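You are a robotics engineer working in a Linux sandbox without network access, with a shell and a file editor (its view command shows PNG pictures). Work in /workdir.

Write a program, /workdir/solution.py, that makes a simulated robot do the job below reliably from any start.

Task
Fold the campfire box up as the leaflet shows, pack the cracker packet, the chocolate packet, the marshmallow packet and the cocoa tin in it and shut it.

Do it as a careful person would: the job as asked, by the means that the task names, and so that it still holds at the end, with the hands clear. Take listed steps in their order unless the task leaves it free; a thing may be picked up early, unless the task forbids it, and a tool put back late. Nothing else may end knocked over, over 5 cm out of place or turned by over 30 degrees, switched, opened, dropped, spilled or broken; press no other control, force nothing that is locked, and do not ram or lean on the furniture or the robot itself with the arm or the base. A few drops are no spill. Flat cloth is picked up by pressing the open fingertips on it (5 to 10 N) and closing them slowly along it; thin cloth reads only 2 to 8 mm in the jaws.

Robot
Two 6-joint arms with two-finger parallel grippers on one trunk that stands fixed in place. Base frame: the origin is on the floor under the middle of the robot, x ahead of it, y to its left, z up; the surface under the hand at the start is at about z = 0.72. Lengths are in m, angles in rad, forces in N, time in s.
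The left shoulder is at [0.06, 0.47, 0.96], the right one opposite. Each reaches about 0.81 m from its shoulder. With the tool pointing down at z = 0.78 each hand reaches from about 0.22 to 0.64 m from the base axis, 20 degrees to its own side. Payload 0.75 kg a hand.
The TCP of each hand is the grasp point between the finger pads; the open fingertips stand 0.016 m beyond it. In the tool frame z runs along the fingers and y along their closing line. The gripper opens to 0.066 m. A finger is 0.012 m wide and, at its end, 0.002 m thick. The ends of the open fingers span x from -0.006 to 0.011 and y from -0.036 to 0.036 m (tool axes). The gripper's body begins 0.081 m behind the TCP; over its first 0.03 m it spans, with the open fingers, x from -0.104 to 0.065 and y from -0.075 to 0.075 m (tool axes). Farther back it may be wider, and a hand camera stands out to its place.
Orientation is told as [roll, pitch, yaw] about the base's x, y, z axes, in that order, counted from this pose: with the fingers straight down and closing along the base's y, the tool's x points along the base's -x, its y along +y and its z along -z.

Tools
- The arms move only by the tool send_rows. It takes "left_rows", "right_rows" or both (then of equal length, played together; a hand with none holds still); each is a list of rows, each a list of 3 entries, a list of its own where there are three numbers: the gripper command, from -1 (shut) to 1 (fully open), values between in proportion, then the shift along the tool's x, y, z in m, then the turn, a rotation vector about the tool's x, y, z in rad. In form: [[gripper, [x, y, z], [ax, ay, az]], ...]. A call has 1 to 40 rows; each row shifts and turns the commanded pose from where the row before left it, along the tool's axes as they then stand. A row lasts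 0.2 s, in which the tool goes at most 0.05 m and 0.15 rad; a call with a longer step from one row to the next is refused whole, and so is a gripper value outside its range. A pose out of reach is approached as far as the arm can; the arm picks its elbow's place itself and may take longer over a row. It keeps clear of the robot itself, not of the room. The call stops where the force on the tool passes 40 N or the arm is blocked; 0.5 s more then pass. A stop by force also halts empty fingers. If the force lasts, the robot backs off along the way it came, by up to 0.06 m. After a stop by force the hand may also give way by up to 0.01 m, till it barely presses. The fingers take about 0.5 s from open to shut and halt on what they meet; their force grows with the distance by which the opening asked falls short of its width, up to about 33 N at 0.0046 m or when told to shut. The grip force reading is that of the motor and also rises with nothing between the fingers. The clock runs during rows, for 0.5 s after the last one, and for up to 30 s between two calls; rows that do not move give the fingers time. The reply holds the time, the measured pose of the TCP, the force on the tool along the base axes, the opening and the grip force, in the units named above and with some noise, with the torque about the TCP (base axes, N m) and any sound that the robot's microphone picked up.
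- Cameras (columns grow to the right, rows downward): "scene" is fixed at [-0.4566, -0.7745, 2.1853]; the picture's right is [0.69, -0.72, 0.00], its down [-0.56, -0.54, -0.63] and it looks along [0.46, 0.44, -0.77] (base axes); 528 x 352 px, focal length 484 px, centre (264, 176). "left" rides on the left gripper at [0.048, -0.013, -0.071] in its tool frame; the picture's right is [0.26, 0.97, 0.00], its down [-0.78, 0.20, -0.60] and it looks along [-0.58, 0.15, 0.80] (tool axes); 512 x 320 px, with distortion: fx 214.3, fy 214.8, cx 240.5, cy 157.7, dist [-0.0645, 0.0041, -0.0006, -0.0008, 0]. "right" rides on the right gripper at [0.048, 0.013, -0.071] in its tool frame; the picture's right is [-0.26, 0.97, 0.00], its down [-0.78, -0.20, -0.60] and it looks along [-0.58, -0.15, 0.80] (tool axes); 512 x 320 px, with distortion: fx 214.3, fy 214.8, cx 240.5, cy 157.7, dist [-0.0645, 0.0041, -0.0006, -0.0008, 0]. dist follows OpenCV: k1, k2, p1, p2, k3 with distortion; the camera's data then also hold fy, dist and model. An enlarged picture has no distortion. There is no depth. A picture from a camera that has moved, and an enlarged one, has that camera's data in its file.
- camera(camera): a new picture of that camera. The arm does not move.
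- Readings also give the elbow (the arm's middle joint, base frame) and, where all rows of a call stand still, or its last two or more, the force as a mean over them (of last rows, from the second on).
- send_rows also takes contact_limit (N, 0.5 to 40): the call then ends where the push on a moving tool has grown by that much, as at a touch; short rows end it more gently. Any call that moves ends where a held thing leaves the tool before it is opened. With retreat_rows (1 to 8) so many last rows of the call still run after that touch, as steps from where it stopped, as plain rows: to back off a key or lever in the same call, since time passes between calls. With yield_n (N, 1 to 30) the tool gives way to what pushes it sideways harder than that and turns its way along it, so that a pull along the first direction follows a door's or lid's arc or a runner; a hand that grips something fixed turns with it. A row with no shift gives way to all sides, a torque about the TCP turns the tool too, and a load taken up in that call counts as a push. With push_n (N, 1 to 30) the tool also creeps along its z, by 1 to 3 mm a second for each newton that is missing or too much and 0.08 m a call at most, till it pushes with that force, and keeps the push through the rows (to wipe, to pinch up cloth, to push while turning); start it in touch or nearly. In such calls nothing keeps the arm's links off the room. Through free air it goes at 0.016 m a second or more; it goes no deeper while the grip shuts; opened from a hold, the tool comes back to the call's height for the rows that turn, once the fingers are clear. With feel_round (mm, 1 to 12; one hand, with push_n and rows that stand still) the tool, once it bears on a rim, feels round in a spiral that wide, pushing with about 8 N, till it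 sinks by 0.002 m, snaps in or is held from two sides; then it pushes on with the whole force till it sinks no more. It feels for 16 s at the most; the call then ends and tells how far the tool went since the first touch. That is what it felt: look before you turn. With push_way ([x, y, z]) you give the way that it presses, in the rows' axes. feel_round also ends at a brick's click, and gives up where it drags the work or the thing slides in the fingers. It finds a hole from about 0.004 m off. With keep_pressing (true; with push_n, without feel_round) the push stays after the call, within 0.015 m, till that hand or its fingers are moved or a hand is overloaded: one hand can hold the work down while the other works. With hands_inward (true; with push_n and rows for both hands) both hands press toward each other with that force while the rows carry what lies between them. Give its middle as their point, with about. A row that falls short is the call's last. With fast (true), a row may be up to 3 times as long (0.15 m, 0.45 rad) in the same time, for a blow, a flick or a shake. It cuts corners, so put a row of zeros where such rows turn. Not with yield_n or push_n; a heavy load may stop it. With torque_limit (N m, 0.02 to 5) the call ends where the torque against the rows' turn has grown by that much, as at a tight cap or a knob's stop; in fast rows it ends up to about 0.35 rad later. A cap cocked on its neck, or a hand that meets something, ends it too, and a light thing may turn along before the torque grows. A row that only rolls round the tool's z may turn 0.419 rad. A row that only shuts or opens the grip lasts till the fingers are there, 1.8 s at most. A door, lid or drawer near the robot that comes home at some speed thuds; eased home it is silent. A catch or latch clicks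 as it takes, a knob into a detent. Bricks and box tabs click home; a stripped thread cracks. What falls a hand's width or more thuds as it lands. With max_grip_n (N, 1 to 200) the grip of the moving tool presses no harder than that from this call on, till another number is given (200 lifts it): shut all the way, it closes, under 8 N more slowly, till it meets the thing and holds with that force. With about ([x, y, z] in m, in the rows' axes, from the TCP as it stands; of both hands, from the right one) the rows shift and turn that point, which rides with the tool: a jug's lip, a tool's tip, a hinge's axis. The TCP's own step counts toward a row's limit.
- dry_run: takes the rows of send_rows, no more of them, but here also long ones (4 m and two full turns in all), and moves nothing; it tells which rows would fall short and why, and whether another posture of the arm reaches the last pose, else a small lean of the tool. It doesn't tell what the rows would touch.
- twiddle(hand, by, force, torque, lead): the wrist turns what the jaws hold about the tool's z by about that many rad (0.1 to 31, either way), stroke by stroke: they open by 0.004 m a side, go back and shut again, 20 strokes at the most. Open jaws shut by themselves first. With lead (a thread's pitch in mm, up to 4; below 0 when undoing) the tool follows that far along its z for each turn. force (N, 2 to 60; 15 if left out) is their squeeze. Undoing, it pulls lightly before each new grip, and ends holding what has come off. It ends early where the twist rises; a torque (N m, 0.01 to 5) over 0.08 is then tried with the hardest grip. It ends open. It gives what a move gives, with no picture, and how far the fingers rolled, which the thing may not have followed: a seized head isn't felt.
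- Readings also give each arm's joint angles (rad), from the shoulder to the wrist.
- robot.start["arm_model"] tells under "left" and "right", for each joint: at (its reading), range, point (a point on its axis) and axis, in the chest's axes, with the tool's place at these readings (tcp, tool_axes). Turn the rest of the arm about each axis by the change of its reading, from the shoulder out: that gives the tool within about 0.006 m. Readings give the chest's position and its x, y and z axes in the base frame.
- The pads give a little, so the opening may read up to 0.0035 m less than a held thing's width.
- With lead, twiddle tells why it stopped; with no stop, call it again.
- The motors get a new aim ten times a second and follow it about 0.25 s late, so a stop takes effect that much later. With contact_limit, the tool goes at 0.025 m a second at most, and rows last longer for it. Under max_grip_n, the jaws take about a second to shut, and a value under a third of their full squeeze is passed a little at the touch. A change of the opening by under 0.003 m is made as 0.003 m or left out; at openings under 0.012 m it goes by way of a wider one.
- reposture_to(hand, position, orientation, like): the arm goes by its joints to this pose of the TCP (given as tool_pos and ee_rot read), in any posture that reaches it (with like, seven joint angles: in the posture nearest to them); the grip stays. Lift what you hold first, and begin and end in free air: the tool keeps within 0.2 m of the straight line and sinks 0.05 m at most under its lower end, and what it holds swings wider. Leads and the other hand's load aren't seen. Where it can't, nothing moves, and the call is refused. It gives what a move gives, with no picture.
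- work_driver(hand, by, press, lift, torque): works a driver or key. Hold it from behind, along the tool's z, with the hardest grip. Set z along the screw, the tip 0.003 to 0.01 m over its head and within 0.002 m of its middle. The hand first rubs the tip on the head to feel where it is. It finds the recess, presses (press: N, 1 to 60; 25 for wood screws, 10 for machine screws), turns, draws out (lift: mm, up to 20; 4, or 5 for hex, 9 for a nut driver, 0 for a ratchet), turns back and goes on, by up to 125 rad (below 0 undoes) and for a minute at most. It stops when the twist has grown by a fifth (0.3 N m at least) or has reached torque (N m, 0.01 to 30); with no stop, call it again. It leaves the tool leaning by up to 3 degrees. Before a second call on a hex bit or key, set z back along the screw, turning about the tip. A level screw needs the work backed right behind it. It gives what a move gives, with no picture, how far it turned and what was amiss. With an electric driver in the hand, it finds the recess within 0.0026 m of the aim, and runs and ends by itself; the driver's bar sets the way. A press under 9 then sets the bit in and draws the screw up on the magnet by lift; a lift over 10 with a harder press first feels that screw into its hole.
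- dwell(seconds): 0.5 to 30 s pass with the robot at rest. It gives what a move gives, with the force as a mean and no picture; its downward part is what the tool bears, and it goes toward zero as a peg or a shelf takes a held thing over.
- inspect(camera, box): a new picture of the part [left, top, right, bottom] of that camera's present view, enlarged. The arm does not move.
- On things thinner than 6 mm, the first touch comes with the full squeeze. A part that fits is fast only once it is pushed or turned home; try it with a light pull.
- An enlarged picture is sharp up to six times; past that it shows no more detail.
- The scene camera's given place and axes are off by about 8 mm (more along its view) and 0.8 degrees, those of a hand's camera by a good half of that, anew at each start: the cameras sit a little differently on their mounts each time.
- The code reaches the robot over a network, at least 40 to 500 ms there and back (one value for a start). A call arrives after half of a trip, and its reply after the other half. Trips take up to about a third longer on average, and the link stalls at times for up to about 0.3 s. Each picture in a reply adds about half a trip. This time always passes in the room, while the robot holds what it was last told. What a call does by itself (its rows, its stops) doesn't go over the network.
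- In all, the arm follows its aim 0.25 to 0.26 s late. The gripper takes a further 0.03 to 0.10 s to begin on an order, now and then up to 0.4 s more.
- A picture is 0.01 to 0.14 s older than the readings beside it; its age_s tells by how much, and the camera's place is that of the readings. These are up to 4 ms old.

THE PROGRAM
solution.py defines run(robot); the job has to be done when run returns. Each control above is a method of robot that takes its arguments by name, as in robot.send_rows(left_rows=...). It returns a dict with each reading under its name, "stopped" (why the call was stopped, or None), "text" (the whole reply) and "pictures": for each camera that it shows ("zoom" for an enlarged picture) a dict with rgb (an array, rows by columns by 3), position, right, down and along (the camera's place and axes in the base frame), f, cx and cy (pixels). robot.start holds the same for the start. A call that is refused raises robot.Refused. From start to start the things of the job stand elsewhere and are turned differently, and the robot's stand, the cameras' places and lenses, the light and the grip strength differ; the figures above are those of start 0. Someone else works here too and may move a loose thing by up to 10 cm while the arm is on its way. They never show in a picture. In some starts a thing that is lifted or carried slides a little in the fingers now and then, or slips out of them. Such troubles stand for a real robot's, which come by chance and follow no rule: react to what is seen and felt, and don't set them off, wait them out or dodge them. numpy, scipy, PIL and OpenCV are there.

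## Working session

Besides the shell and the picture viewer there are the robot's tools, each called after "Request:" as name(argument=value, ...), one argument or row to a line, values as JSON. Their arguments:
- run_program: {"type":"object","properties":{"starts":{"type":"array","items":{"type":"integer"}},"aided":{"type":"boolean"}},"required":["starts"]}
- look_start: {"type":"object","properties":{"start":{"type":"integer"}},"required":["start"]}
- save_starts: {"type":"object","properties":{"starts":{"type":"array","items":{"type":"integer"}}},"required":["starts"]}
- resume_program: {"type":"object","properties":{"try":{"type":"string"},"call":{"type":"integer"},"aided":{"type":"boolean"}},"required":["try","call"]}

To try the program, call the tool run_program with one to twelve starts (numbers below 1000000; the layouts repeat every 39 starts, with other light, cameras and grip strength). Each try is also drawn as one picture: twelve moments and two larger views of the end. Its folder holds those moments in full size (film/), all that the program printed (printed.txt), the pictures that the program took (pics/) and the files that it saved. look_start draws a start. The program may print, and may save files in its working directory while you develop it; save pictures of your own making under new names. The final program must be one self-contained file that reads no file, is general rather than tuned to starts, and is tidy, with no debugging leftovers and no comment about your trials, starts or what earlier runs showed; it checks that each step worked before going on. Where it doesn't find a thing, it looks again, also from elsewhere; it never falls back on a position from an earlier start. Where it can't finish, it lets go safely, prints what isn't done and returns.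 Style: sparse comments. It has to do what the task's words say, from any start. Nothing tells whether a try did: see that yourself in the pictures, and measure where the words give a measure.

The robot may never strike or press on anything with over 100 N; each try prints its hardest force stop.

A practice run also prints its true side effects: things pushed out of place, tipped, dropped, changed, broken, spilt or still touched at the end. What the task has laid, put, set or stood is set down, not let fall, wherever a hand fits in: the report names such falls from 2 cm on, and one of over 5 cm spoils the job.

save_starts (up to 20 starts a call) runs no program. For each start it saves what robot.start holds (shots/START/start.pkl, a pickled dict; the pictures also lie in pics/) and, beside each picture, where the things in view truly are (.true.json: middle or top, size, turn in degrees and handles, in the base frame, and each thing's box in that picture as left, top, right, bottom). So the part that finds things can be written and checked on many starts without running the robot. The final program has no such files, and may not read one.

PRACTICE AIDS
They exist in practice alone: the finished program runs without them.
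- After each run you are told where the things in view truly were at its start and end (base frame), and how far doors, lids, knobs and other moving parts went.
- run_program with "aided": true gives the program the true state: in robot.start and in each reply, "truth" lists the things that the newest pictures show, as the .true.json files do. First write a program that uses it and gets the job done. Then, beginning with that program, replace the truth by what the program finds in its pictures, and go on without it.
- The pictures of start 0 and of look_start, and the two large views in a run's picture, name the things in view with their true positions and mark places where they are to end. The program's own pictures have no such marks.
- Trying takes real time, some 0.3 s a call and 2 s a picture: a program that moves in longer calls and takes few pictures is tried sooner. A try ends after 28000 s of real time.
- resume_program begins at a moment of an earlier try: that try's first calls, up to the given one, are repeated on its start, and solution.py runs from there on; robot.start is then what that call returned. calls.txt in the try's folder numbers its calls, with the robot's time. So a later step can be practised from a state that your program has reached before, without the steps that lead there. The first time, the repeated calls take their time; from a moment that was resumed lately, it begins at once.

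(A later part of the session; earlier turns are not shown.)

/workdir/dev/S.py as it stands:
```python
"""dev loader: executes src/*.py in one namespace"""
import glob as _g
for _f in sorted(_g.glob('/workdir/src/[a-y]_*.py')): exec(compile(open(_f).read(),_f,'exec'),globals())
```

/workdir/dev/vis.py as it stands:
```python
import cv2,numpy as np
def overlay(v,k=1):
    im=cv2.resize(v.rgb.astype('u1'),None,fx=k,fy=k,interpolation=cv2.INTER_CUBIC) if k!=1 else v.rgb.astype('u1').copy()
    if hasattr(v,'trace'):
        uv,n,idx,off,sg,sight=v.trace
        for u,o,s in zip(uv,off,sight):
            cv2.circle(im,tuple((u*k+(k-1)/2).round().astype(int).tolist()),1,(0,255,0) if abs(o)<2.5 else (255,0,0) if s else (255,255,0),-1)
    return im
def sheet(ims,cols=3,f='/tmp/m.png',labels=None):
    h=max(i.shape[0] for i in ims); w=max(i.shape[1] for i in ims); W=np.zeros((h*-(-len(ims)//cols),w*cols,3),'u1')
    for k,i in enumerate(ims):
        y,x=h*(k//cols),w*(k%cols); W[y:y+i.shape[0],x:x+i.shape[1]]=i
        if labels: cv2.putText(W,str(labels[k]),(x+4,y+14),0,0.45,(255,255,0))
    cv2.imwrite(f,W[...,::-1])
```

```bash
cd /workdir; cat src/h_lever.py; sed -n 1,200p src/j_job.py
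```

```text
def tilted(toward, degrees, x):
    """Tool axes with the fingers pointing down and by so much toward a level direction."""
    c, s = cs(degrees)
    return frame(toward * s - UP * c, x)


def roomiest(options, hindrance=lambda choice: 0):
    """Of (cost, arm, poses, choice) options, the choice that leaves its arm room at the least cost and hindrance."""
    rooms = [arm.room(poses) for _, arm, poses, _ in options]
    merits = [(min(room, 0.12) - cost, choice) for room, (cost, _, _, choice) in zip(rooms, options) if room > 0]
    best = -0.5, None
    for merit, choice in sorted(merits, key=lambda m: -m[0]):
        if merit > best[0]:
            best = max(best, (merit - hindrance(choice), choice), key=lambda m: m[0])
    if best[1] is None:
        raise Failed('no pose within reach')
    return best[1]


class Stance:
    """A hand's poses in a plane across a crease: u (mm) toward the flat panel's free edge, z up from the table.

    The heel is the finger on the crease's inner side, the toe the outer one; roll (degrees) lifts the toe."""

    def __init__(self, rig, arm, crease, along, lean, flip):
        self.rig, self.arm, self.lean, self.flip = rig, arm, lean, flip
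        _, _, at, self.way = PANELS[crease]
        self.at = at * [1000, 1000, 0] + np.abs(self.way[[1, 0, 2]]) * along
        self.load = 0

    def frame(self):
        out = self.rig.world.way(*self.way)
        return self.rig.world.point(*self.at), out, np.cross(out, UP)

    def pose(self, u, z, roll, opening, finger=-1, grip=None, push=(0, 0)):
        origin, out, axis = self.frame()
        turn = rv(axis * rad(roll))
        z += 1 + 5 * abs(cs(self.lean)[1]) * cs(roll)[0]
        tip = origin + (out * u + UP * z - finger * turn @ out * opening / 2) / 1000
        return (tip, turn @ tilted(axis, self.lean, axis * self.flip), jaws(opening if grip is None else grip),
                out * push[0] + UP * (push[1] - self.load))

    def finger(self, which=-1):
        """Where the heel (-1) or the toe (1) is now, as u, z and roll."""
        origin, out, _ = self.frame()
        p, R = self.arm.pose()
        across = R[:, 1] * np.sign(R[:, 1] @ out)
        tip = (p - origin) * 1000 + which * across * self.arm.opening / 2
        roll = np.degrees(np.arctan2(across[2], across @ out))
        return tip @ out, tip[2] - 1 - 5 * abs(R[2, 0]), roll

    def go(self, *points, press=None, step=0.006, **options):
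        self.rig.go({self.arm: points}, step, 0.06, **options)
        if press:
            self.load = float(np.clip(self.load + 0.4 * (press - self.arm.force[2]), 0.6 * press, 1.35 * press))


class Lever(Stance):
    """Folds a panel with one hand: the heel pins the parent panel while the toe takes the free edge up and over."""

    def plan(self, width, rest):
        self.width, self.rest = width, rest
        self.heel = max(width * cs(rest)[0] + 1.5 * cs(rest)[1] - 62.5, -width - 4)
        self.press = 23 if rest < 5 else 21 if rest > 60 else 18
        self.most = 34 if rest < 5 else min(38, np.degrees(np.arcsin(min(1, 0.64 * width / -self.heel))))

    def outline(self):
        return [self.pose(self.heel, z, roll, opening) for z, roll, opening in
                ((55, 0, 66), (3, -3, 66), (3, self.most / 2, 58), (3, self.most, 20), (3, self.most, 66))]

    def seat(self):
        flat = self.rest < 5
        self.roll = -3.5 if flat else 0
        self.go(self.pose(self.heel, 9, self.roll, 66))
        self.aim = 2 * self.heel - self.finger()[0]
        self.go(self.pose(self.aim, 3, self.roll, 66))
        self.load = self.press
        for _ in range(5):
            self.go(self.pose(self.aim, 3, self.roll, 66), press=self.press)
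            short = -2.5 - self.finger()[2]
            if abs(self.arm.force[2] - self.press) < 5 and (short < 0.15 or not flat):
                break
            self.roll += np.clip(short, 0, 0.8) * flat

    def move(self, roll, opening, inward=0):
        before, was = self.roll, self.arm.opening
        self.roll = roll
        self.go(*[self.pose(self.aim, 3, before + (roll - before) * t, was + (opening - was) * t, grip=33 * (self.arm.grip + 1),
                            push=(-inward, 0)) for t in (0.5, 1)], press=self.press)

    def prise(self):
        """The edge sticks on the toe's pad and is carried up by the roll, till it is steep enough to slide."""
        squeeze, angle = 12 if self.rest < 5 else 9, self.rest
        for _ in range(4):
            opening = self.arm.opening
            self.move(self.roll, opening - 4)
            self.rig.grip(self.arm, opening - 7.5, squeeze)
            if self.arm.opening > opening - 4.5:
                break
        for roll in (10, 19, 27, self.most):
            opening = self.arm.opening
            self.move(roll, opening - 1)
            slant = np.degrees(np.arcsin(cs(self.rest)[1] - self.heel * cs(roll)[1] / self.width))
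            if slant > 33:
                return roll + slant
            self.rig.grip(self.arm, max(12, self.arm.opening - 7), squeeze)
            if self.rest < 5 and self.arm.opening < opening - 7.5:
                break

    def push(self, start, top):
        """The edge slides along the pad, and the closing toe lays the panel over."""
        for angle in np.linspace(start, top, int((top - start) / 11) + 2)[1:]:
            h, roll = -self.finger()[0], np.clip(angle - 58, min(self.roll, 20), self.most)
            c, s = cs(angle - roll)
            edge, tip = self.width * c + 1.5 * s + h * cs(roll)[0], (h * cs(angle)[1] + 1.5 * cs(angle)[0] + 1.5) / s
            opening = np.clip(edge if c > 0.05 else min(edge, tip), max(12, self.arm.opening - 11), 66)
            self.move(roll, opening)
            self.rig.grip(self.arm, opening, 14)
            if opening < 12.5 or self.arm.opening > opening + 1 and angle > 120:
                break

    def flatten(self, press, seconds):
        """The toe alone bears down on the panel, so that the crease takes a set."""
        for roll in (30, 22, 16, 14):
            u, z, _ = self.finger(1)
            self.go(self.pose(u - 2, z - 3, roll, self.arm.opening, 1, 33 * (self.arm.grip + 1), (-2, 0)), press=press)
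        self.rig.take(self.rig.robot.dwell(seconds=seconds))
        self.roll = 14

    def work(self, top, press=0):
        self.seat()
        start = self.prise() if self.rest < 33 else self.rest
        if start:
            self.push(start, top)
            if press and self.finger(1)[0] < -0.35 * self.width:
                self.flatten(press, 20)
        self.let_go()

    def let_go(self):
        """A tip that is lifted at a slant can take the card with it, so the hand rolls back first."""
        heel, opening, self.load = self.finger()[0], self.arm.opening, 9
        self.go(*[self.pose(heel, 3, self.roll, d) for d in np.linspace(opening, 66, int((66 - opening) / 5) + 2)],
                *[self.pose(heel, 3, roll, 66) for roll in np.linspace(self.roll, min(self.roll, 14), 4)[1:]], step=0.01)
        heel, self.load, self.roll = self.finger()[0], 0, min(self.roll, 14)
        self.go(self.pose(heel, 3, self.roll, 66), self.pose(heel + 4, 25, self.roll, 66), step=0.01)
STATION = np.array([0.405, -0.1])


class Job(Rig):
    def survey(self):
        for arm in self.arms.values():
            self.park(arm)
        if not self.world.find_box(self.overview(np.array([0.4, 0, TABLE]), 0.45)):
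            raise Failed('the blank is not in sight')
        self.world.see(self.overview(self.world.point(0, 75), 0.33))
        self.lidward = 1 if self.world.way(0, 1)[1] > 0 else -1
        self.lid_arm, self.front_arm = [self.arms[hand] for hand in HANDS[::self.lidward]]
        for arm in self.arms.values():
            self.calibrate(arm)
            self.park(arm)
        self.world.see(self.overview(self.world.point(0, 75), 0.33))

    def calibrate(self, arm):
        good = 0
        for yaw, lean, height in ((0, 15, 0.15), (70, 0, 0.11), (-60, 25, 0.11), (0, 0, 0.08), (35, 30, 0.09)):
            options = []
            for y in range(0, 200, 40):
                spot = self.world.point(0, 140 + y if arm is self.lid_arm else -y) + UP * height
                spot[0] = np.clip(spot[0], 0.33, 0.43)
                out = unit((spot - arm.kin.S) * [1, 1, 0])
                for more in (0, 12, -12):
                    pose = spot, tilted(out, lean + more, rz(rad(yaw)) @ -out), 1
                    options.append((y / 4000 + abs(more) / 500, arm, [pose], pose))
            self.travel(arm, *roomiest(options), clear=0.07)
            view = self.look(arm)
            if arm.name not in self.world.mount:
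                offset, turn, misfit = find_mount(view, *arm.kin.fk(arm.q), arm.opening / 1000)
                if misfit > 0.8:
                    continue
                self.world.mount[arm.name] = offset, turn
            good += self.world.see(view)
        if good < 3:
            raise Failed(f'the {arm.name} camera does not make out the blank')

    def stance(self, kind, crease, alongs, poses, arms=None, hindrance=lambda stance: 0):
        options = []
        for arm in arms or self.arms.values():
            for along in alongs:
                for lean in (0, 8, -8, 16, -16, 24, -24, 32, -32):
                    for flip in (1, -1):
                        stance = kind(self, arm, crease, along, lean, flip)
                        wrist = abs(arm.solve(*stance.pose(0, 0, 0, 0)[:2])[5])
                        cost = 0.002 * abs(lean) + 0.004 * wrist + 0.0002 * abs(along - alongs[0]) + 0.02 * (arm not in self.out)
                        options.append((cost, arm, poses(stance), stance))
        return roomiest(options, hindrance)

    def alone(self, arm):
        for other in self.out - {arm}:
            self.park(other)

    def withdraw(self, arm, wider=0, by=0.05):
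        p, R = arm.pose()
        self.go({arm: [(p, R, jaws(arm.opening + wider), FREE), (p + unit(UP - 2 * R[:, 2]) * by,)]}, 0.015)

    def obstacles(self, *but, **angles):
        folds = [rad(angles.get(crease, self.world.angle(crease))) for crease in CREASES]
        points = edge_points([solid for name, solid in zip(PANELS, pose_panels(self.world['box'], folds)) if name not in but])
        return points[points[:, 2] > TABLE + 0.012]

    def relocate(self, crease=None, angles=()):
        """Finds the box anew from above, with both arms out of the way."""
        for arm in list(self.out):
            self.park(arm)
        for _ in range(2):
            if self.world.find_box(self.overview(np.array([0.4, 0, TABLE]), 0.45)):
                self.world.see(self.overview(self.world.point(0, 75), 0.33))
                return
        raise Failed('the box is not in sight')

    def sighted(self, arm, crease=None, angles=(None,), drift=0.003):
        """Looks for the box with the hand's camera; False if it is not where the hand was sent for."""
        world, view = self.world, self.look(arm)
        expected, kept = world['box'], (world.x, world.P)

        def suppose(angle, spread):
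            world.blur('box', np.multiply([1, 1, 4], spread))
            if angle is not None:
                world.expect(crease, angle, 6)

        for spread, least in ((drift, 0.88), (0.02, 0.85), (0.04, 0.8)):
            if world.choose(view, 'box', [lambda a=a: suppose(a, spread) for a in angles], least):
                return (np.abs(world['box'] - expected) < (0.015, 0.015, 0.08)).all()
        self.relocate()
        return False

    def lever(self, crease):
        width, alongs = FOLDS[kind_of(crease)][:2]
        card = self.obstacles(crease, *children(crease))

        def poses(lever):
            lever.plan(width, self.world.angle(crease))
            return lever.outline()

        return self.stance(Lever, crease, alongs, poses, None, lambda lever: crowding(lever.outline(), card))

    def fold(self, crease, enough, station=None):
        width, _, top, press = FOLDS[kind_of(crease)]
        world, angles, drift = self.world, [self.world.angle(crease)], 0.003
        for _ in range(12):
            if station is not None:
                self.shift(station, 2)
            lever = self.lever(crease)
            arm = lever.arm
            self.alone(arm)
            self.travel(arm, *lever.pose(lever.heel, 30 if angles[-1] < 5 else 62, 0, 66)[:3], clear=0.07)
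            if not self.sighted(arm, crease, angles, drift):
                continue
            angle = world.angle(crease)
            if angle > enough:
                return
            try:
                lever.plan(width, angle)
                lever.go(lever.pose(lever.heel, 30 if angle < 5 else 55, 0, 66), step=0.02)
                lever.work(top, press)
                drift = 0.008
            except Stopped:
                self.withdraw(arm, 66)
                drift = 0.025
            angles = range(max(0, int(angle) - 8), 110, 12)
            world.expect(crease, min(angle + 20, 90))
            for ear in children(crease) * (kind_of(crease) == 'side' and angle > 25):
                world.expect(ear, -6, 6)
        raise Failed(f'cannot fold {crease}')

    def shift(self, goal, slack=1):
        """Slides the box to the goal by one of its standing sides."""
        world, width = self.world, FOLDS['side'][0]
        grasp = lambda s, r, opening, grip=None: s.pose(*np.multiply(cs(s.angle), r), s.angle - 90, opening, 0, grip)
        for _ in range(6):
            start = world['box']
            way = np.r_[goal[:2] - start[:2], wrap(goal[2] - start[2])]
            if (np.abs(way) < np.multiply((0.008, 0.015, 0.04), slack)).all():
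                return
            options, slack = [], 1
            for side in (side for side in SIDES if world.angle(side) > 45):
                for part in (1, 0.6, 0.3):
                    def poses(s):
                        s.angle, s.part, s.side = world.angle(side), part, side
                        return [grasp(s, width + 25, 30)] + [carried(grasp(s, width - 16, 30), start, way * part * t) for t in (0, 0.5, 1)]
                    try:
                        options.append(self.stance(Stance, side, FOLDS['side'][1], poses))
                        break
                    except Failed:
                        pass
            if not options:
                return
            s = max(options, key=lambda s: s.part - abs(s.lean) / 200)
            self.alone(s.arm)
            self.travel(s.arm, *grasp(s, width + 25, 30)[:3], clear=0.06)
            if not self.sighted(s.arm, s.side, range(int(s.angle) - 12, 100, 12), 0.005):
                continue
            way += (start - world['box']) / s.part
            start, s.angle = world['box'], min(world.angle(s.side) + 6, 91)
            held = grasp(s, width - 16, 30, 0)
            s.go(grasp(s, width + 20, 30), grasp(s, width - 16, 30), step=0.01)
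            s.go(held, max_grip_n=20)
            lifted = (held[0] + UP * 0.003, *held[1:])
            s.go(*[carried(lifted, start, way * s.part * t) for t in np.linspace(0, 1, 6)], carried(held, start, way * s.part), step=0.012)
            self.withdraw(s.arm, 25, 0.045)
            world.guess('box', start + way * s.part, 0.004)
            self.sighted(s.arm, drift=0.012)

    def attitude(self, arm, paths, hindrance):
        """The best of the paths that paths(R) lists for tool axes R."""
        out, options = unit((paths(DOWN_AXES)[0][0][0] - arm.kin.S) * [1, 1, 0]), []
        for lean, swing in [(0, 0)] + [(lean, swing) for lean in (12, 23, 33, 40) for swing in (0, 35, -35, 70, -70)]:
            for spin in range(-135, 136, 45):
                for k, path in enumerate(paths(tilted(rz(rad(swing)) @ out, lean, rz(rad(spin)) @ -out))):
                    options.append((0.001 * lean + 0.0001 * abs(spin) + 0.01 * k, arm, path[::max(1, len(path) // 3)], path))
        return roomiest(options, hindrance)

    def hold(self, arm, spots, work, press=16):
        """Pins the box to the table with shut fingertips, out of the way of the other hand's poses."""
        card = self.obstacles()
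        (p, R, _), = self.attitude(arm, lambda R: [[(self.world.point(*spot) + UP * 0.004, R, -1)] for spot in spots],
                                   lambda path: crowding(path, card) + meeting(path[0], work))
        self.travel(arm, p + UP * 0.01, R, -1, 0.085)
        self.go({arm: [(p, R, -1, -UP * press)]}, 0.005)

    def lift_off(self, arm):
        self.go({arm: [(*arm.pose(), None, FREE), (arm.pose()[0] + UP * 0.02,)]}, 0.01)

    def clamp(self, arm, side, alongs, avoid):
        """Pinches a side upright and presses it on the table."""
        world, card = self.world, self.obstacles(side)
        poses = lambda s: [s.pose(8, 75, 0, 46, 0), s.pose(8, 22, 0, 46, 0), s.pose(0, 20, 0, 0, 0)]
        s = self.stance(Stance, side, alongs, poses, [arm],
                        lambda s: 2 * max(0, 0.09 - clearance(poses(s)[2], avoid)) + crowding(poses(s), card))
        self.travel(arm, *poses(s)[0][:3], 0.075)
        world.blur('box', [0.004, 0.004, 0.02])
        if not world.measure(self.look(arm), side, [world.angle(side)]):
            raise Failed('lost sight of the box')
        s.go(s.pose(8, 60, 0, 46, 0), poses(s)[1], step=0.012)
        s.go(*[s.pose(8 * t, 20, 0, 46 * t, 0) for t in (0.7, 0.4, 0.1, 0)], s.pose(0, 20, 0, 0, 0, push=(0, -12)), max_grip_n=200)
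        return s
```

```bash
cd /workdir; sed -n 200,400p src/j_job.py; cat dev/H.py; cat solution.py
```

```text
        return s

    def unclamp(self, s):
        s.go(s.pose(0, 20, 0, 0, 0), *[s.pose(8 * t, 22, 0, 46 * t, 0) for t in (0.2, 0.5, 1)], s.pose(8, 70, 0, 46, 0), step=0.012)

    def tuck(self, ear):
        side, end = ear[1], -1 if ear[0] == 'front ear' else 1
        arm, other = (self.lid_arm, self.front_arm)[::end]
        at = lambda a, z=48: self.world.point(side * (91.5 - 36 * cs(a)[1] + 11 * cs(a)[0]),
                                              end * (83.3 + 36 * cs(a)[0] + 11 * cs(a)[1]), z)
        self.alone(other)
        s = self.clamp(other, ('side', side), [-end * y for y in (55, 40, 25)], np.linspace(at(165), at(165, 220), 8))
        held, card = (*other.pose(), -1), self.obstacles(ear, ('side', side))
        sweep = [at(a) for a in (*np.linspace(self.world.angle(ear) - 30, 170, 15), 170, 140)] + [at(130, 85)]
        path = self.attitude(arm, lambda R: [[(p + 0.016 * R[:, 2], R, -1) for p in sweep]],
                             lambda path: meeting(held, path[7::3]) + crowding(path[::3], card))
        self.travel(arm, *path[0], 0.075)
        self.go({arm: path[1:-2]}, 0.008)
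        self.go({arm: path[-2:]}, 0.01)
        self.world.expect(ear, 90, 8)
        self.park(arm)
        self.unclamp(s)

    def roll_in(self):
        """The toe lifts the front; then the heel rolls the inner wall over the ears while the toe backs the front wall."""
        world, arm = self.world, self.front_arm
        self.fold('top', 7)

        def lift(s):
            spots = [(u, 3.5) for u in (118, 106, 97)] + [profile((84, a)) for a in (9, 20, 34, 48, 62, 76, 88)]
            return [s.pose(u, z, -44, 66, 1) for u, z in spots]

        def roll(s):
            path = [s.pose(*profile((88, a)), -43, 20) for a in (32, 48, 62, 76)]
            for total, tilt, r in ((0, -40, 33), (22, -35, 33), (45, -30, 33), (62, -25, 32), (78, -20, 32), (93, -15, 31),
                                   (107, -10, 30), (120, -5, 30), (135, 0, 31), (150, 0, 34), (163, 0, 36), (173, 0, 37)):
                top = min(0.7 * total, 88)
                u, z = profile((49.9, 91), (6.8, top), (r, total - top))
                path.append(s.pose(u, z, tilt, max(20 if total < 90 else 12.5, (np.interp(total, (90, 120), (14, 3)) - u) / cs(tilt)[0])))
            return path

        s = self.stance(Stance, 'front', [0], lambda s: (lift(s) + roll(s))[::3], [arm])
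        self.park(arm)
        self.hold(self.lid_arm, [(0, 30), (0, 45)], roll(s)[6::2] + lift(s)[-1:])
        self.travel(arm, *lift(s)[0][:3], 0.06)
        world.see(self.look(arm))
        self.trace(arm, lift(s), max_grip_n=200)
        s.go(*[s.pose(*profile((84, a)), -44, 66, 1) for a in (70, 50, 35)], s.pose(150, 60, -44, 66, 1),
             s.pose(110, 55, -43, 26), step=0.015)
        self.trace(arm, roll(s))
        for pose in (s.pose(2.5, 18, 0, 28, 1), s.pose(2.5, 7, 0, 28, 1)):
            with suppress(Slipped):
                s.go(pose)
        with suppress(Slipped):
            self.grip(arm, 0)
        for pull in (0, 4, 8, 12):
            if arm.opening > 10:
                u, z, _ = s.finger(1)
                with suppress(Slipped):
                    s.go(s.pose(u, z + 1, 0, arm.opening, 1, 0, (0, pull)))
        home, (u, z, _) = arm.opening <= 10, s.finger(0)
        with suppress(Slipped):
            s.go(s.pose(u, z + 1, 0, arm.opening, 0, 0))
        s.go(s.pose(u, z + 3, 0, 34, 0), s.pose(u, 85, 0, 34, 0))
        self.lift_off(self.lid_arm)
        self.park(self.lid_arm)
        return home

    def latch(self):
        """Presses the front wall's top down, so that its tabs click into the slots."""
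        world, arm = self.world, self.front_arm
        top = lambda z: world.point(0, -81.5, z)
        R = self.attitude(arm, lambda R: [[(top(70), R, -1)]],
                          lambda path: abs(path[0][1][:, 0] @ world.way(1, 0)) + path[0][1][2, 2] + 1)[0][1]
        self.travel(arm, top(68), R, -1, 0.07)
        self.sighted(arm)
        self.trace(arm, [(top(z), R, -1) for z in (64, 60)])
        for press in (0, 8, 16, 23):
            self.go({arm: [(top(54), R, -1, -UP * press)]}, 0.005)
        self.lift_off(arm)

    def steady(self, avoid):
        """Bears on the front wall's top from outside, clear of the lid's swing."""
        pose = lambda s, z, push=(0, 0): s.pose(-3.5, z, -41, 0, 0, push=push)
        s = self.stance(Stance, 'front', [0, 25, -25], lambda s: [pose(s, 70), pose(s, 52)], [self.front_arm],
                        lambda s: crowding([pose(s, 52)], avoid))
        self.travel(s.arm, *pose(s, 68)[:3], 0.075)
        self.sighted(s.arm)
        self.trace(s.arm, [pose(s, 63), pose(s, 58)])
        s.go(pose(s, 52), pose(s, 52, (-3, -16)))
        return s

    def raise_lid(self):
        """Lifts the lid by its flap, so that it stays off the table."""
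        flap = self.world.angle('flap')
        grasp = lambda s, back, r, opening: s.pose(*profile((212.9, back), (r, flap), proud=0), back + flap - 90, opening, 0)
        poses = lambda s: [grasp(s, 0, 62, 34), grasp(s, 0, 27, 34), grasp(s, 25, 27, 0), grasp(s, 58, 27, 0)]
        s = self.stance(Stance, 'back', [0, 30, -30], poses, [self.lid_arm])
        self.travel(s.arm, *poses(s)[0][:3], 0.06)
        self.sighted(s.arm)
        s.go(*poses(s)[:2], step=0.01)
        self.grip(s.arm, 0, 12)
        with suppress(Slipped):
            s.go(*[grasp(s, back, 27, 0) for back in (10, 20, 30, 40, 50, 58, 45, 30)], step=0.015)
        s.go(grasp(s, 24, 30, 50), grasp(s, 24, 70, 50), step=0.015, max_grip_n=200)

    def lay_lid(self, holder):
        """The heel lays the lid over, till the toe backs the wall behind it."""
        over = lambda s, lid: s.pose(*profile((50, 90.5), (58, lid)), -44, 66)

        def sweep(s):
            path = [s.pose(*(profile((213, back), proud=0) - np.multiply(cs(69), 35)).clip(10), -44, 0) for back in (8, 16, 25, 35, 45, 57, 69)]
            path += [s.pose(*profile((50, back), (r, 6)), -44, opening) for back, r, opening in ((73, 105, 25), (79, 80, 50), (86, 58, 66))]
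            return path + [over(s, lid) for lid in (15, 25, 35, 43, 50)]

        s = self.stance(Stance, 'back', [0], lambda s: sweep(s)[::2] + [over(s, 80)], [self.lid_arm])
        self.travel(s.arm, *s.pose(255, 40, -44, 0)[:3], 0.15)
        self.trace(s.arm, sweep(s))
        holder.go(holder.pose(-3.5, 53, -41, 0, 0), holder.pose(0, 61, -41, 0, 0), holder.pose(70, 85, -41, 40, 0), step=0.015)
        self.trace(s.arm, [s.pose(-45.5, z, -44, 66) for z in (85, 80, 75, 73, 73)])
        return s

    def tuck_flap(self, s):
        """One fingertip bends the flap in and draws it down behind the front wall."""
        world, arm = self.world, self.front_arm
        for crease, angle in (('back', 89), ('lid', 66)):
            world.expect(crease, angle, 3)
        world.blur('box', [0.005, 0.005, 0.02])
        world.choose(self.look(arm), 'box', [lambda: None], 0.6)
        u, z, _ = s.finger()
        lid, rest = 92 - np.degrees(np.arctan2(z - 50.5, -u)), world.angle('flap')
        print('NOTE lid', lid)

        def tip(t, lid, flap, push=0, off=0):
            return t.pose(*profile((50, 90), (162.9, lid), (28, flap), proud=2.5 + off), 25, 0, 0,
                          push=np.multiply(cs(180 + lid + flap), push))

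        t = self.stance(Stance, 'back', [0, 20, -20], lambda t: [tip(t, lid, rest, 0, 25), tip(t, 80, 98), tip(t, 75, 0)], [arm])
        t.go(t.pose(-245, 135, 25, 0, 0), tip(t, lid, rest, 0, 22), step=0.02)
        for f in (0, 0.3, 0.6, 0.85, 1):
            t.go(tip(t, lid + (69.5 - lid) * f, rest + (107 - rest) * f, 9 * f))
        for lid in (72, 75, 77.5, 80):
            self.go({arm: [tip(t, lid, 177 - lid, 9)], s.arm: [s.pose(-45.5, 53 + 45.5 * np.tan(rad(93 - lid)), -44, 66)]}, 0.004)
        t.go(tip(t, 80, 97), tip(t, 79, 97, 0, 12), t.pose(-178, 105, 25, 0, 0), t.pose(-148, 100, 25, 0, 0), step=0.012)
        t.go(t.pose(-148, 53, 25, 0, 0), t.pose(-148, 52, 25, 0, 0, push=(0, -8)), step=0.008)
        self.withdraw(s.arm, 0, 0.04)
        self.robot.dwell(seconds=5)
        self.lift_off(arm)


def profile(*legs, proud=1.5):
    """Where a run of (length, fold) panels ends on the card's outer face, as u and z from its first crease."""
    end, angle = np.array([0, 1.5]), 0
    for length, fold in legs:
        angle += fold
        end = end + np.multiply(cs(angle), length)
    return end + np.multiply(cs(angle - 90), proud)


def crowding(poses, points):
    least = min(clearance(pose, points) for pose in poses)
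    return 30 * max(0, 0.009 - least) + (least < 0.001)


def meeting(pose, others):
    least = min(gap(pose, other) for other in others)
    return 5 * max(0, 0.03 - least) + 60 * max(0, 0.008 - least)


def carried(pose, place, way):
    """The pose, moved along with a thing at this place that goes this way (x, y, yaw)."""
    centre, turn = np.r_[place[:2], 0], rz(way[2])
    return (centre + turn @ (pose[0] - centre) + np.r_[way[:2], 0], turn @ pose[1], *pose[2:])


def kind_of(crease):
    return crease[0] if isinstance(crease, tuple) else crease


def children(crease):
    return [name for name, panel in PANELS.items() if panel[1] == crease]


SIDES = ('side', -1), ('side', 1)
FOLDS = {'top': (54.4, (0,), 90, 0), 'side': (50.2, (0, 30, -30, 55, -55), 139, 21),
         'wing': (42, (235, 260, 210), 150, 11), 'flap': (42, (0, 30, -30), 108, 0)}
"""dev harness: loads src, logs every move and every view to out.txt"""
import sys,os,pickle,inspect,time,re
HIDE=None
sys.path.insert(0,'/workdir/dev')
import S
from S import *
from vis import overlay
J=None
def truth(): return {t['name'].replace('campfire ',''):t for t in J.reply.get('truth',[])}
def angles():
    return ' '.join(sorted(f"{''.join(w[0] for w in t['name'].split()[2:])}={t['now']:.0f}" for t in J.reply.get('truth',[]) if abs(t.get('now',0))>0.5 and not (HIDE and re.search(HIDE,t['name']))))
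def boxtxt():
    b=truth().get('box')
    if not b: return ''
    w=J.world['box']; e=rz(-w[2])[:2,:2]@(np.array(b['centre'][:2])-w[:2])*1000
    return 'b[%.0f %.0f %.0f%s]'%(*e,np.degrees(wrap(rad(b['yaw'])-w[2])),' t%.0f'%b['tilt'] if b['tilt'] else '')
def caller():
    fr=[f for f in inspect.stack(0)[2:] if f.function not in('go','_go','<listcomp>','<lambda>')]
    st=next((f.frame.f_locals[k] for f in fr for k in ('self','s') if isinstance(f.frame.f_locals.get(k),Stance)),None)
    return fr[0].function+(':'+fr[1].function if fr[0].function in('travel','see','measure') else ''),st
N=[0]
def notes(): return [l[:110] for l in J.reply['text'].split('\n') if not l.startswith(('left_','right_','left joints','right joints','chest','clock','stops so'))]
def short(c): return c if isinstance(c,str) else ('l' if c[1]<0 else 'r')+''.join(w[0] for w in c[0].split())
def install(job):
    global J
    J=job; sys.stdout=open('out.txt','w',buffering=1); os.makedirs('ov',exist_ok=True)
    go0,see0,match0=Rig.go,World.choose,World.match
    def _go(self,moves,*a,**k):
        err=None
        try: go0(self,moves,*a,**k)
        except Failed as e: err=e
        name,st=caller(); o='#%d %.0f %s'%(N[0],self.reply['clock'],name); B=rz(self.world['box'][2])
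        f=lambda v,d=0:' '.join('%.*f'%(d,x) for x in v)
        for arm in moves:
            if st and st.arm is arm:
                _,out,ax=st.frame(); T=(arm.torque-np.cross(TIP*arm.pose()[1][:,2],arm.force))@ax
                o+=' %s A[%s] B[%s] o%.1f S%.0f F[%.0f %.0f %.0f] T%.2f'%(arm.name[0],f(st.finger(),1),f(st.finger(1)[:2],1),arm.opening,self.reply[arm.name+'_finger_force'],arm.force@out,arm.force@ax,arm.force[2],T)
            else:
                p=arm.pose()[0]; o+=' %s[%s] e[%s] F[%s] o%.0f'%(arm.name[0],f((p-self.world.point(0,0))@B*1000),f((p-arm.pose(arm.aim)[0])@B*1000,1),f(arm.force@B),arm.opening)
        note=[l[:110] for l in self.reply['text'].split('\n') if not l.startswith(('left_','right_','left joints','right joints','chest','clock','stops so'))]
        print(o,angles(),boxtxt(),'ERR %s'%err if err else '',note or '')
        if err: raise err
    def _match(self,view,thing):
        r=match0(self,view,thing); k=r[2]*r[3]**2
        if k>=getattr(view,'bestk',-1): view.bestk=k; view.best=(r[2],r[3]); cv2.imwrite('ov/%03d_%s.png'%(view.no,thing.split()[0]),overlay(view)[...,::-1])
        return r
    def report(view,ok,extra=''):
        w=J.world; print('  VIEW %d %s %s n%d %.2f'%(view.no,view.hand or 'scene','ok' if ok else 'BAD',*getattr(view,'best',(0,0))),extra,'|',angles(),boxtxt())
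    def _see(self,view,thing='box',*a,**k):
        view.bestk=-1; ok=see0(self,view,thing,*a,**k); t=truth().get(thing)
        report(view,ok,' '.join('%s=%.0f'%(short(c),self.angle(c)) for c in CREASES if abs(self.angle(c))>1.5) if thing=='box' else thing+(' err[%.0f %.0f %.0f]'%(*(self[thing][:2]-t['centre'][:2])*1000,np.degrees(wrap(2*(self[thing][2]-rad(t['yaw'])))/2)) if t else '')); return ok
    grip0=Rig.grip
    def _grip(self,arm,*a,**k):
        err=None
        try: grip0(self,arm,*a,**k)
        except Failed as e: err=e
        name,st=caller()
        print('#%d grip'%N[0],('A[%.1f %.1f] B[%.1f %.1f] '%(*st.finger()[:2],*st.finger(1)[:2]) if st else '')+'o%.1f S%.0f Fz%.0f'%(arm.opening,self.reply[arm.name+'_finger_force'],arm.force[2]),angles(),boxtxt(),'ERR %s'%err if err else '',notes() or '')
        if err: raise err
    Rig.grip=_grip
    init0=View.__init__
    def _init(self,*a,**k): init0(self,*a,**k); self.no=N[0]
    Rig.go,World.choose,World.match,View.__init__=_go,_see,_match,_init
class Counted:
    def __init__(s,robot): s.r=robot; s.start=robot.start; s.Refused=robot.Refused
    def __getattr__(s,n):
        f=getattr(s.r,n)
        def g(**k): N[0]+=1; return f(**k)
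        return g
def checkpoint(name):
    d={k:v for k,v in J.__dict__.items() if k not in('robot','reply')}
    pickle.dump((N[0],d),open('ck_%s.pkl'%name,'wb')); print('CHECKPOINT',name,N[0])
def start(robot,ck=None):
    job=Job.__new__(Job)
    if ck:
        N[0],d=pickle.load(open('/workdir/runs/'+ck,'rb')); job.__dict__.update(d); job.robot=Counted(robot); job.reply=robot.start; job.__dict__.setdefault('out',set())
    else: job.__init__(Counted(robot))
    install(job); return job
def guard(f):
    import traceback
    try: f()
    except Exception: traceback.print_exc(file=sys.stdout)
import sys,os; sys.path.insert(0,'/workdir/dev')
import H
from H import *
def run(robot):
    j=start(robot,'071_start2/ck_raised.pkl'); guard(lambda:job(j))
def job(j):
    H.HIDE='inner|top|front|ear|side'; w=j.world; arm=j.front_arm
    h=min((Stance(j,arm,'front',0,l,f) for f in (1,-1) for l in range(-32,33,8)),key=lambda s:np.abs(s.pose(0,0,-41,0)[1]-arm.pose()[1]).sum())
    s=j.lay_lid(h); j.s=(s.lean,s.flip); checkpoint('laid')
    j.tuck_flap(s); checkpoint('shut')
    for a in j.arms.values(): j.park(a)
    j.overview(w.point(0,0),0.17); j.take(j.robot.dwell(seconds=30)); j.overview(w.point(0,0),0.17); print(angles())
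```

```bash
cd /workdir; cat dev/S.py dev/o dev/ov dev/off.py dev/sub.py dev/mont.py dev/vis.py dev/lay.py; cat dev/packopt.py; ls dev runs | head -150
```

```text
"""dev loader: executes src/*.py in one namespace"""
import glob as _g
for _f in sorted(_g.glob('/workdir/src/[a-y]_*.py')): exec(compile(open(_f).read(),_f,'exec'),globals())
#!/bin/bash
# dev/o [run suffix] : prints out.txt of the newest run (or newest matching)
cd /workdir/runs; d=$(ls -d *$1 | sort -n | tail -1); cat $d/out.txt | cut -c1-200
#!/bin/bash
# views, checkpoints, errors and the line before each let_go
/workdir/dev/o $1 | awk '/ let_go / && prev !~ / let_go /{print prev} /VIEW|CHECK|ERR|Error|Failed|File|NOTE/{print} {prev=$0}'
import sys,pickle; sys.path.insert(0,'/workdir/dev')
from S import *
import S
def load(ck):
    job=Job.__new__(Job); n,d=pickle.load(open('/workdir/runs/'+ck,'rb')); job.__dict__.update(d); return job
def sub(f,a,b):
    f='/workdir/'+f; s=open(f).read(); assert s.count(a)==1,(f,a,s.count(a)); open(f,'w').write(s.replace(a,b))
def between(f,a,b,new):
    f='/workdir/'+f; s=open(f).read(); i=s.index(a); k=s.index(b,i+1) if b else len(s); open(f,'w').write(s[:i]+new+s[k:])
#!/usr/bin/env python3
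import sys,glob,os
from PIL import Image, ImageDraw
a=sys.argv[1:]
runs=sorted(glob.glob('/workdir/runs/*'),key=lambda p:int(os.path.basename(p).split('_')[0]))
d='/workdir/runs/%03d_start%s'%(int(a[0].split('_')[0]),a[0].split('_')[1]) if '_' in a[0] else runs[-1] if a[0]=='-' else [r for r in runs if int(os.path.basename(r).split('_')[0])==int(a[0])][0]
pat=a[1] if len(a)>1 else 'pics/*.png'
cols=int(a[2]) if len(a)>2 else 3
fs=[]
for p in pat.split(','): fs+=sorted(glob.glob(d+'/'+p))
fs=[f for f in fs if not os.path.basename(f).startswith('000_')]
if len(a)>3: fs=eval('fs['+a[3]+']')
sc=float(a[4]) if len(a)>4 else 1
ims=[Image.open(f).convert('RGB') for f in fs]
ims=[m.resize((int(m.width*sc),int(m.height*sc))) for m in ims]
w=max(m.width for m in ims);h=max(m.height for m in ims)
W=Image.new('RGB',(w*cols,h*((len(ims)+cols-1)//cols)))
for i,m in enumerate(ims):
    ImageDraw.Draw(m).text((3,3),os.path.basename(fs[i]),fill=(255,255,0))
    W.paste(m,(w*(i%cols),h*(i//cols)))
W.save('/tmp/m.png'); print(d,len(fs),W.size)
import cv2,numpy as np
def overlay(v,k=1):
    im=cv2.resize(v.rgb.astype('u1'),None,fx=k,fy=k,interpolation=cv2.INTER_CUBIC) if k!=1 else v.rgb.astype('u1').copy()
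    if hasattr(v,'trace'):
        uv,n,idx,off,sg,sight=v.trace
        for u,o,s in zip(uv,off,sight):
            cv2.circle(im,tuple((u*k+(k-1)/2).round().astype(int).tolist()),1,(0,255,0) if abs(o)<2.5 else (255,0,0) if s else (255,255,0),-1)
    return im
def sheet(ims,cols=3,f='/tmp/m.png',labels=None):
    h=max(i.shape[0] for i in ims); w=max(i.shape[1] for i in ims); W=np.zeros((h*-(-len(ims)//cols),w*cols,3),'u1')
    for k,i in enumerate(ims):
        y,x=h*(k//cols),w*(k%cols); W[y:y+i.shape[0],x:x+i.shape[1]]=i
        if labels: cv2.putText(W,str(labels[k]),(x+4,y+14),0,0.45,(255,255,0))
    cv2.imwrite(f,W[...,::-1])
import pickle,json,glob,numpy as np,cv2,sys
sys.path.insert(0,'/workdir/dev')
HALF=[(0,-191),(86.5,-191),(89.5,-138),(93.5,-136),(95,-142.5),(130,-142.5),(140.3,-122.5),(141.7,-84),(141.7,84),(140.3,121.5),(130,141),(93,141),(93,146),(103,151),(112,161),(120,174),(129,189),(129,277),(87,293),(82.5,300),(70.5,341.5),(0,341.5)]
OUT=np.array(HALF+[(-x,y) for x,y in HALF[::-1]])/1000
def things(s):
    d={}
    for f in glob.glob(f'/workdir/shots/{s}/pics/*.true.json'):
        t=json.load(open(f))
        for x in (t if isinstance(t,list) else t['things']): d[x['name']]=x
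    return d
if __name__=='__main__':
    S=200; im=np.full((7*150,6*250,3),255,np.uint8)
    for s in range(39):
        d=things(s); ox,oy=250*(s%6),150*(s//6)
        px=lambda P:np.int32(np.c_[ox+125-P[:,1]*S,oy+148-(P[:,0]-0.08)*S])
        cv2.rectangle(im,(ox,oy),(ox+250,oy+150),(200,200,200))
        for x in (0.17,0.37,0.6): cv2.polylines(im,[px(np.array([[x,-.6],[x,.6]]))],False,(220,220,220))
        cv2.polylines(im,[px(np.array([[.1,0],[.8,0]]))],False,(220,220,220))
        for n,c in (('campfire box',(60,120,170)),('cracker packet',(0,190,220)),('chocolate packet',(0,0,200)),('marshmallow packet',(120,120,120)),('cocoa tin',(0,130,0))):
            if n not in d: continue
            t=d[n]; a=np.radians(t['yaw']); R=np.array([[np.cos(a),-np.sin(a)],[np.sin(a),np.cos(a)]])
            P=OUT if n[1]=='a' and n[0]=='c' else np.array([[1,1],[1,-1],[-1,-1],[-1,1]])*t['size'][:2]/2
            cv2.polylines(im,[px(P@R.T+t['centre'][:2])],True,c,1)
        b=d['campfire box']; cv2.putText(im,f"{s}: {b['centre'][0]:.2f} {b['centre'][1]:.2f} {b['yaw']:.0f}",(ox+3,oy+146),0,0.4,(0,0,0))
    cv2.imwrite('/tmp/m.png',im)
import numpy as np, itertools, sys
from scipy.optimize import minimize
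SZ={'cr':(105,54,28),'ch':(90,40,18),'ma':(58,52,28),'ti':(45,45,28)}
N=list(SZ)
def rgap(c1,h1,r1,c2,h2,r2):
    d=np.abs(c1-c2)-h1-h2
    return (np.hypot(*np.maximum(d,0)) if (d>0).any() else d.max())-r1-r2
def cons(v,axis,order,mirror,wing=81.5):
    # axis[n]: closing direction 0=x,1=y ; long side is across it
    m=v[-1]; C={n:v[2*i:2*i+2] for i,n in enumerate(N)}; off={'cr':v[8],'ch':v[9],'ma':0,'ti':0}; out=[]
    H={}
    for n in N:
        L,W,_=SZ[n]; H[n]=(np.zeros(2),22.5) if n=='ti' else (np.array([W,L] if axis[n]==0 else [L,W])/2,0)
    for k,n in enumerate(order):
        c=C[n]; h,r=H[n]; e=h+r; a=axis[n]
        out+=[wing-c[0]-e[0]-m,wing+c[0]-e[0]-m,c[1]-e[1]+75-m,81.8-c[1]-e[1]-m+1]
        tipz=3+SZ[n][2]-(11 if n!="ch" else 10); th=lambda z:2+0.41*(z-tipz)
        g=c.copy(); g[1-a]+=off[n]
        t=SZ[n][1]/2+2.5+th(53)
        out+=[90-abs(g[0])-t-m+1] if a==0 else [g[1]-t+78.4-m+1,81.8-g[1]-t-m+3]
        for o in order[:k]:
            out.append(rgap(c,h,r,C[o],*H[o])-m)
            hh=np.zeros(2); hh[a]=SZ[n][1]/2+2.5+th(3+SZ[o][2]); hh[1-a]=10
            out.append(rgap(g,hh,0,C[o],*H[o])-m+1.5)
        s=-1 if mirror else 1; wpos=np.array([395,-10*s])+s*g; sh=np.array([60,-470 if n in('cr','ch') else 470])
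        out.append(600-np.linalg.norm(wpos-sh))
    out+=[12-v[8],12+v[8],12-v[9],12+v[9]]
    return np.array(out)
rng=np.random.default_rng(0)
mirror=int(sys.argv[1]); res=[]
if len(sys.argv)>2: SZ['ma']=(52,58,28)
orders=[('cr','ch','ma','ti'),('ch','cr','ma','ti'),('cr','ch','ti','ma'),('ch','cr','ti','ma'),('ma','ti','cr','ch'),('ti','ma','ch','cr'),('ma','ti','ch','cr'),('ti','ma','cr','ch'),('cr','ma','ti','ch'),('ch','ti','ma','cr'),('ch','ma','cr','ti'),('cr','ma','ch','ti'),('cr','ti','ch','ma')]
for ax in [(1,1,1,1),(1,1,1,0),(1,1,0,1),(1,1,0,0),(0,0,0,0),(0,1,0,0),(0,0,0,1),(0,1,1,0),(0,1,0,1)]:
    axis=dict(zip(N,ax)); best=None
    for t in range(65):
        order=orders[t%len(orders)]
        v=np.r_[rng.uniform(-50,50,8),0,0,0]
        r=minimize(lambda v:-v[-1],v,constraints={'type':'ineq','fun':cons,'args':(axis,order,mirror)},method='SLSQP',options={'maxiter':30})
        if cons(r.x,axis,order,mirror).min()>-0.05 and (best is None or r.x[-1]>best[0]): best=(r.x[-1],order,r.x.round(0).tolist())
    if best: res.append((round(best[0],1),axis,*best[1:]))
for r in sorted(res,key=lambda r:-r[0])[:6]: print(mirror,r)
dev:
H.py
S.py
__pycache__
exp30.py
fitkp.py
lay.py
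lib0.py
lib1.py
lib2.py
lib3.py
lib4.py
lib5.py
lib6.py
mont.py
o
off.py
ov
packopt.py
pics.py
plot.py
sub.py
vis.py

runs:
003_start10
004_start11
005_start9
006_start9
007_start13
008_start2
009_start2
010_start13
011_start13
011_start2
012_start13
013_start13
014_start13
015_start13
016_start13
016_start130
016_start52
016_start91
017_start13
017_start52
017_start91
018_start13
018_start52
019_start13
020_start13
021_start13
021_start52
022_start13
022_start52
023_start10
023_start49
024_start2
024_start41
025_start2
025_start41
026_start2
026_start41
027_start2
027_start41
028_start2
028_start41
029_start10
029_start49
030_start10
030_start49
031_start10
032_start2
032_start41
033_start2
034_start2
034_start41
034_start80
035_start2
035_start41
036_start2
037_start2
038_start2
039_start2
039_start41
040_start2
040_start41
041_start2
042_start2
043_start2
044_start2
045_start2
046_start2
047_start2
048_start2
049_start2
050_start2
051_start2
052_start2
053_start2
054_start2
055_start2
056_start2
057_start2
058_start2
059_start2
060_start2
061_start2
062_start2
063_start2
064_start2
065_start2
066_start2
067_start2
068_start2
069_start2
070_start2
071_start2
072_start2
```

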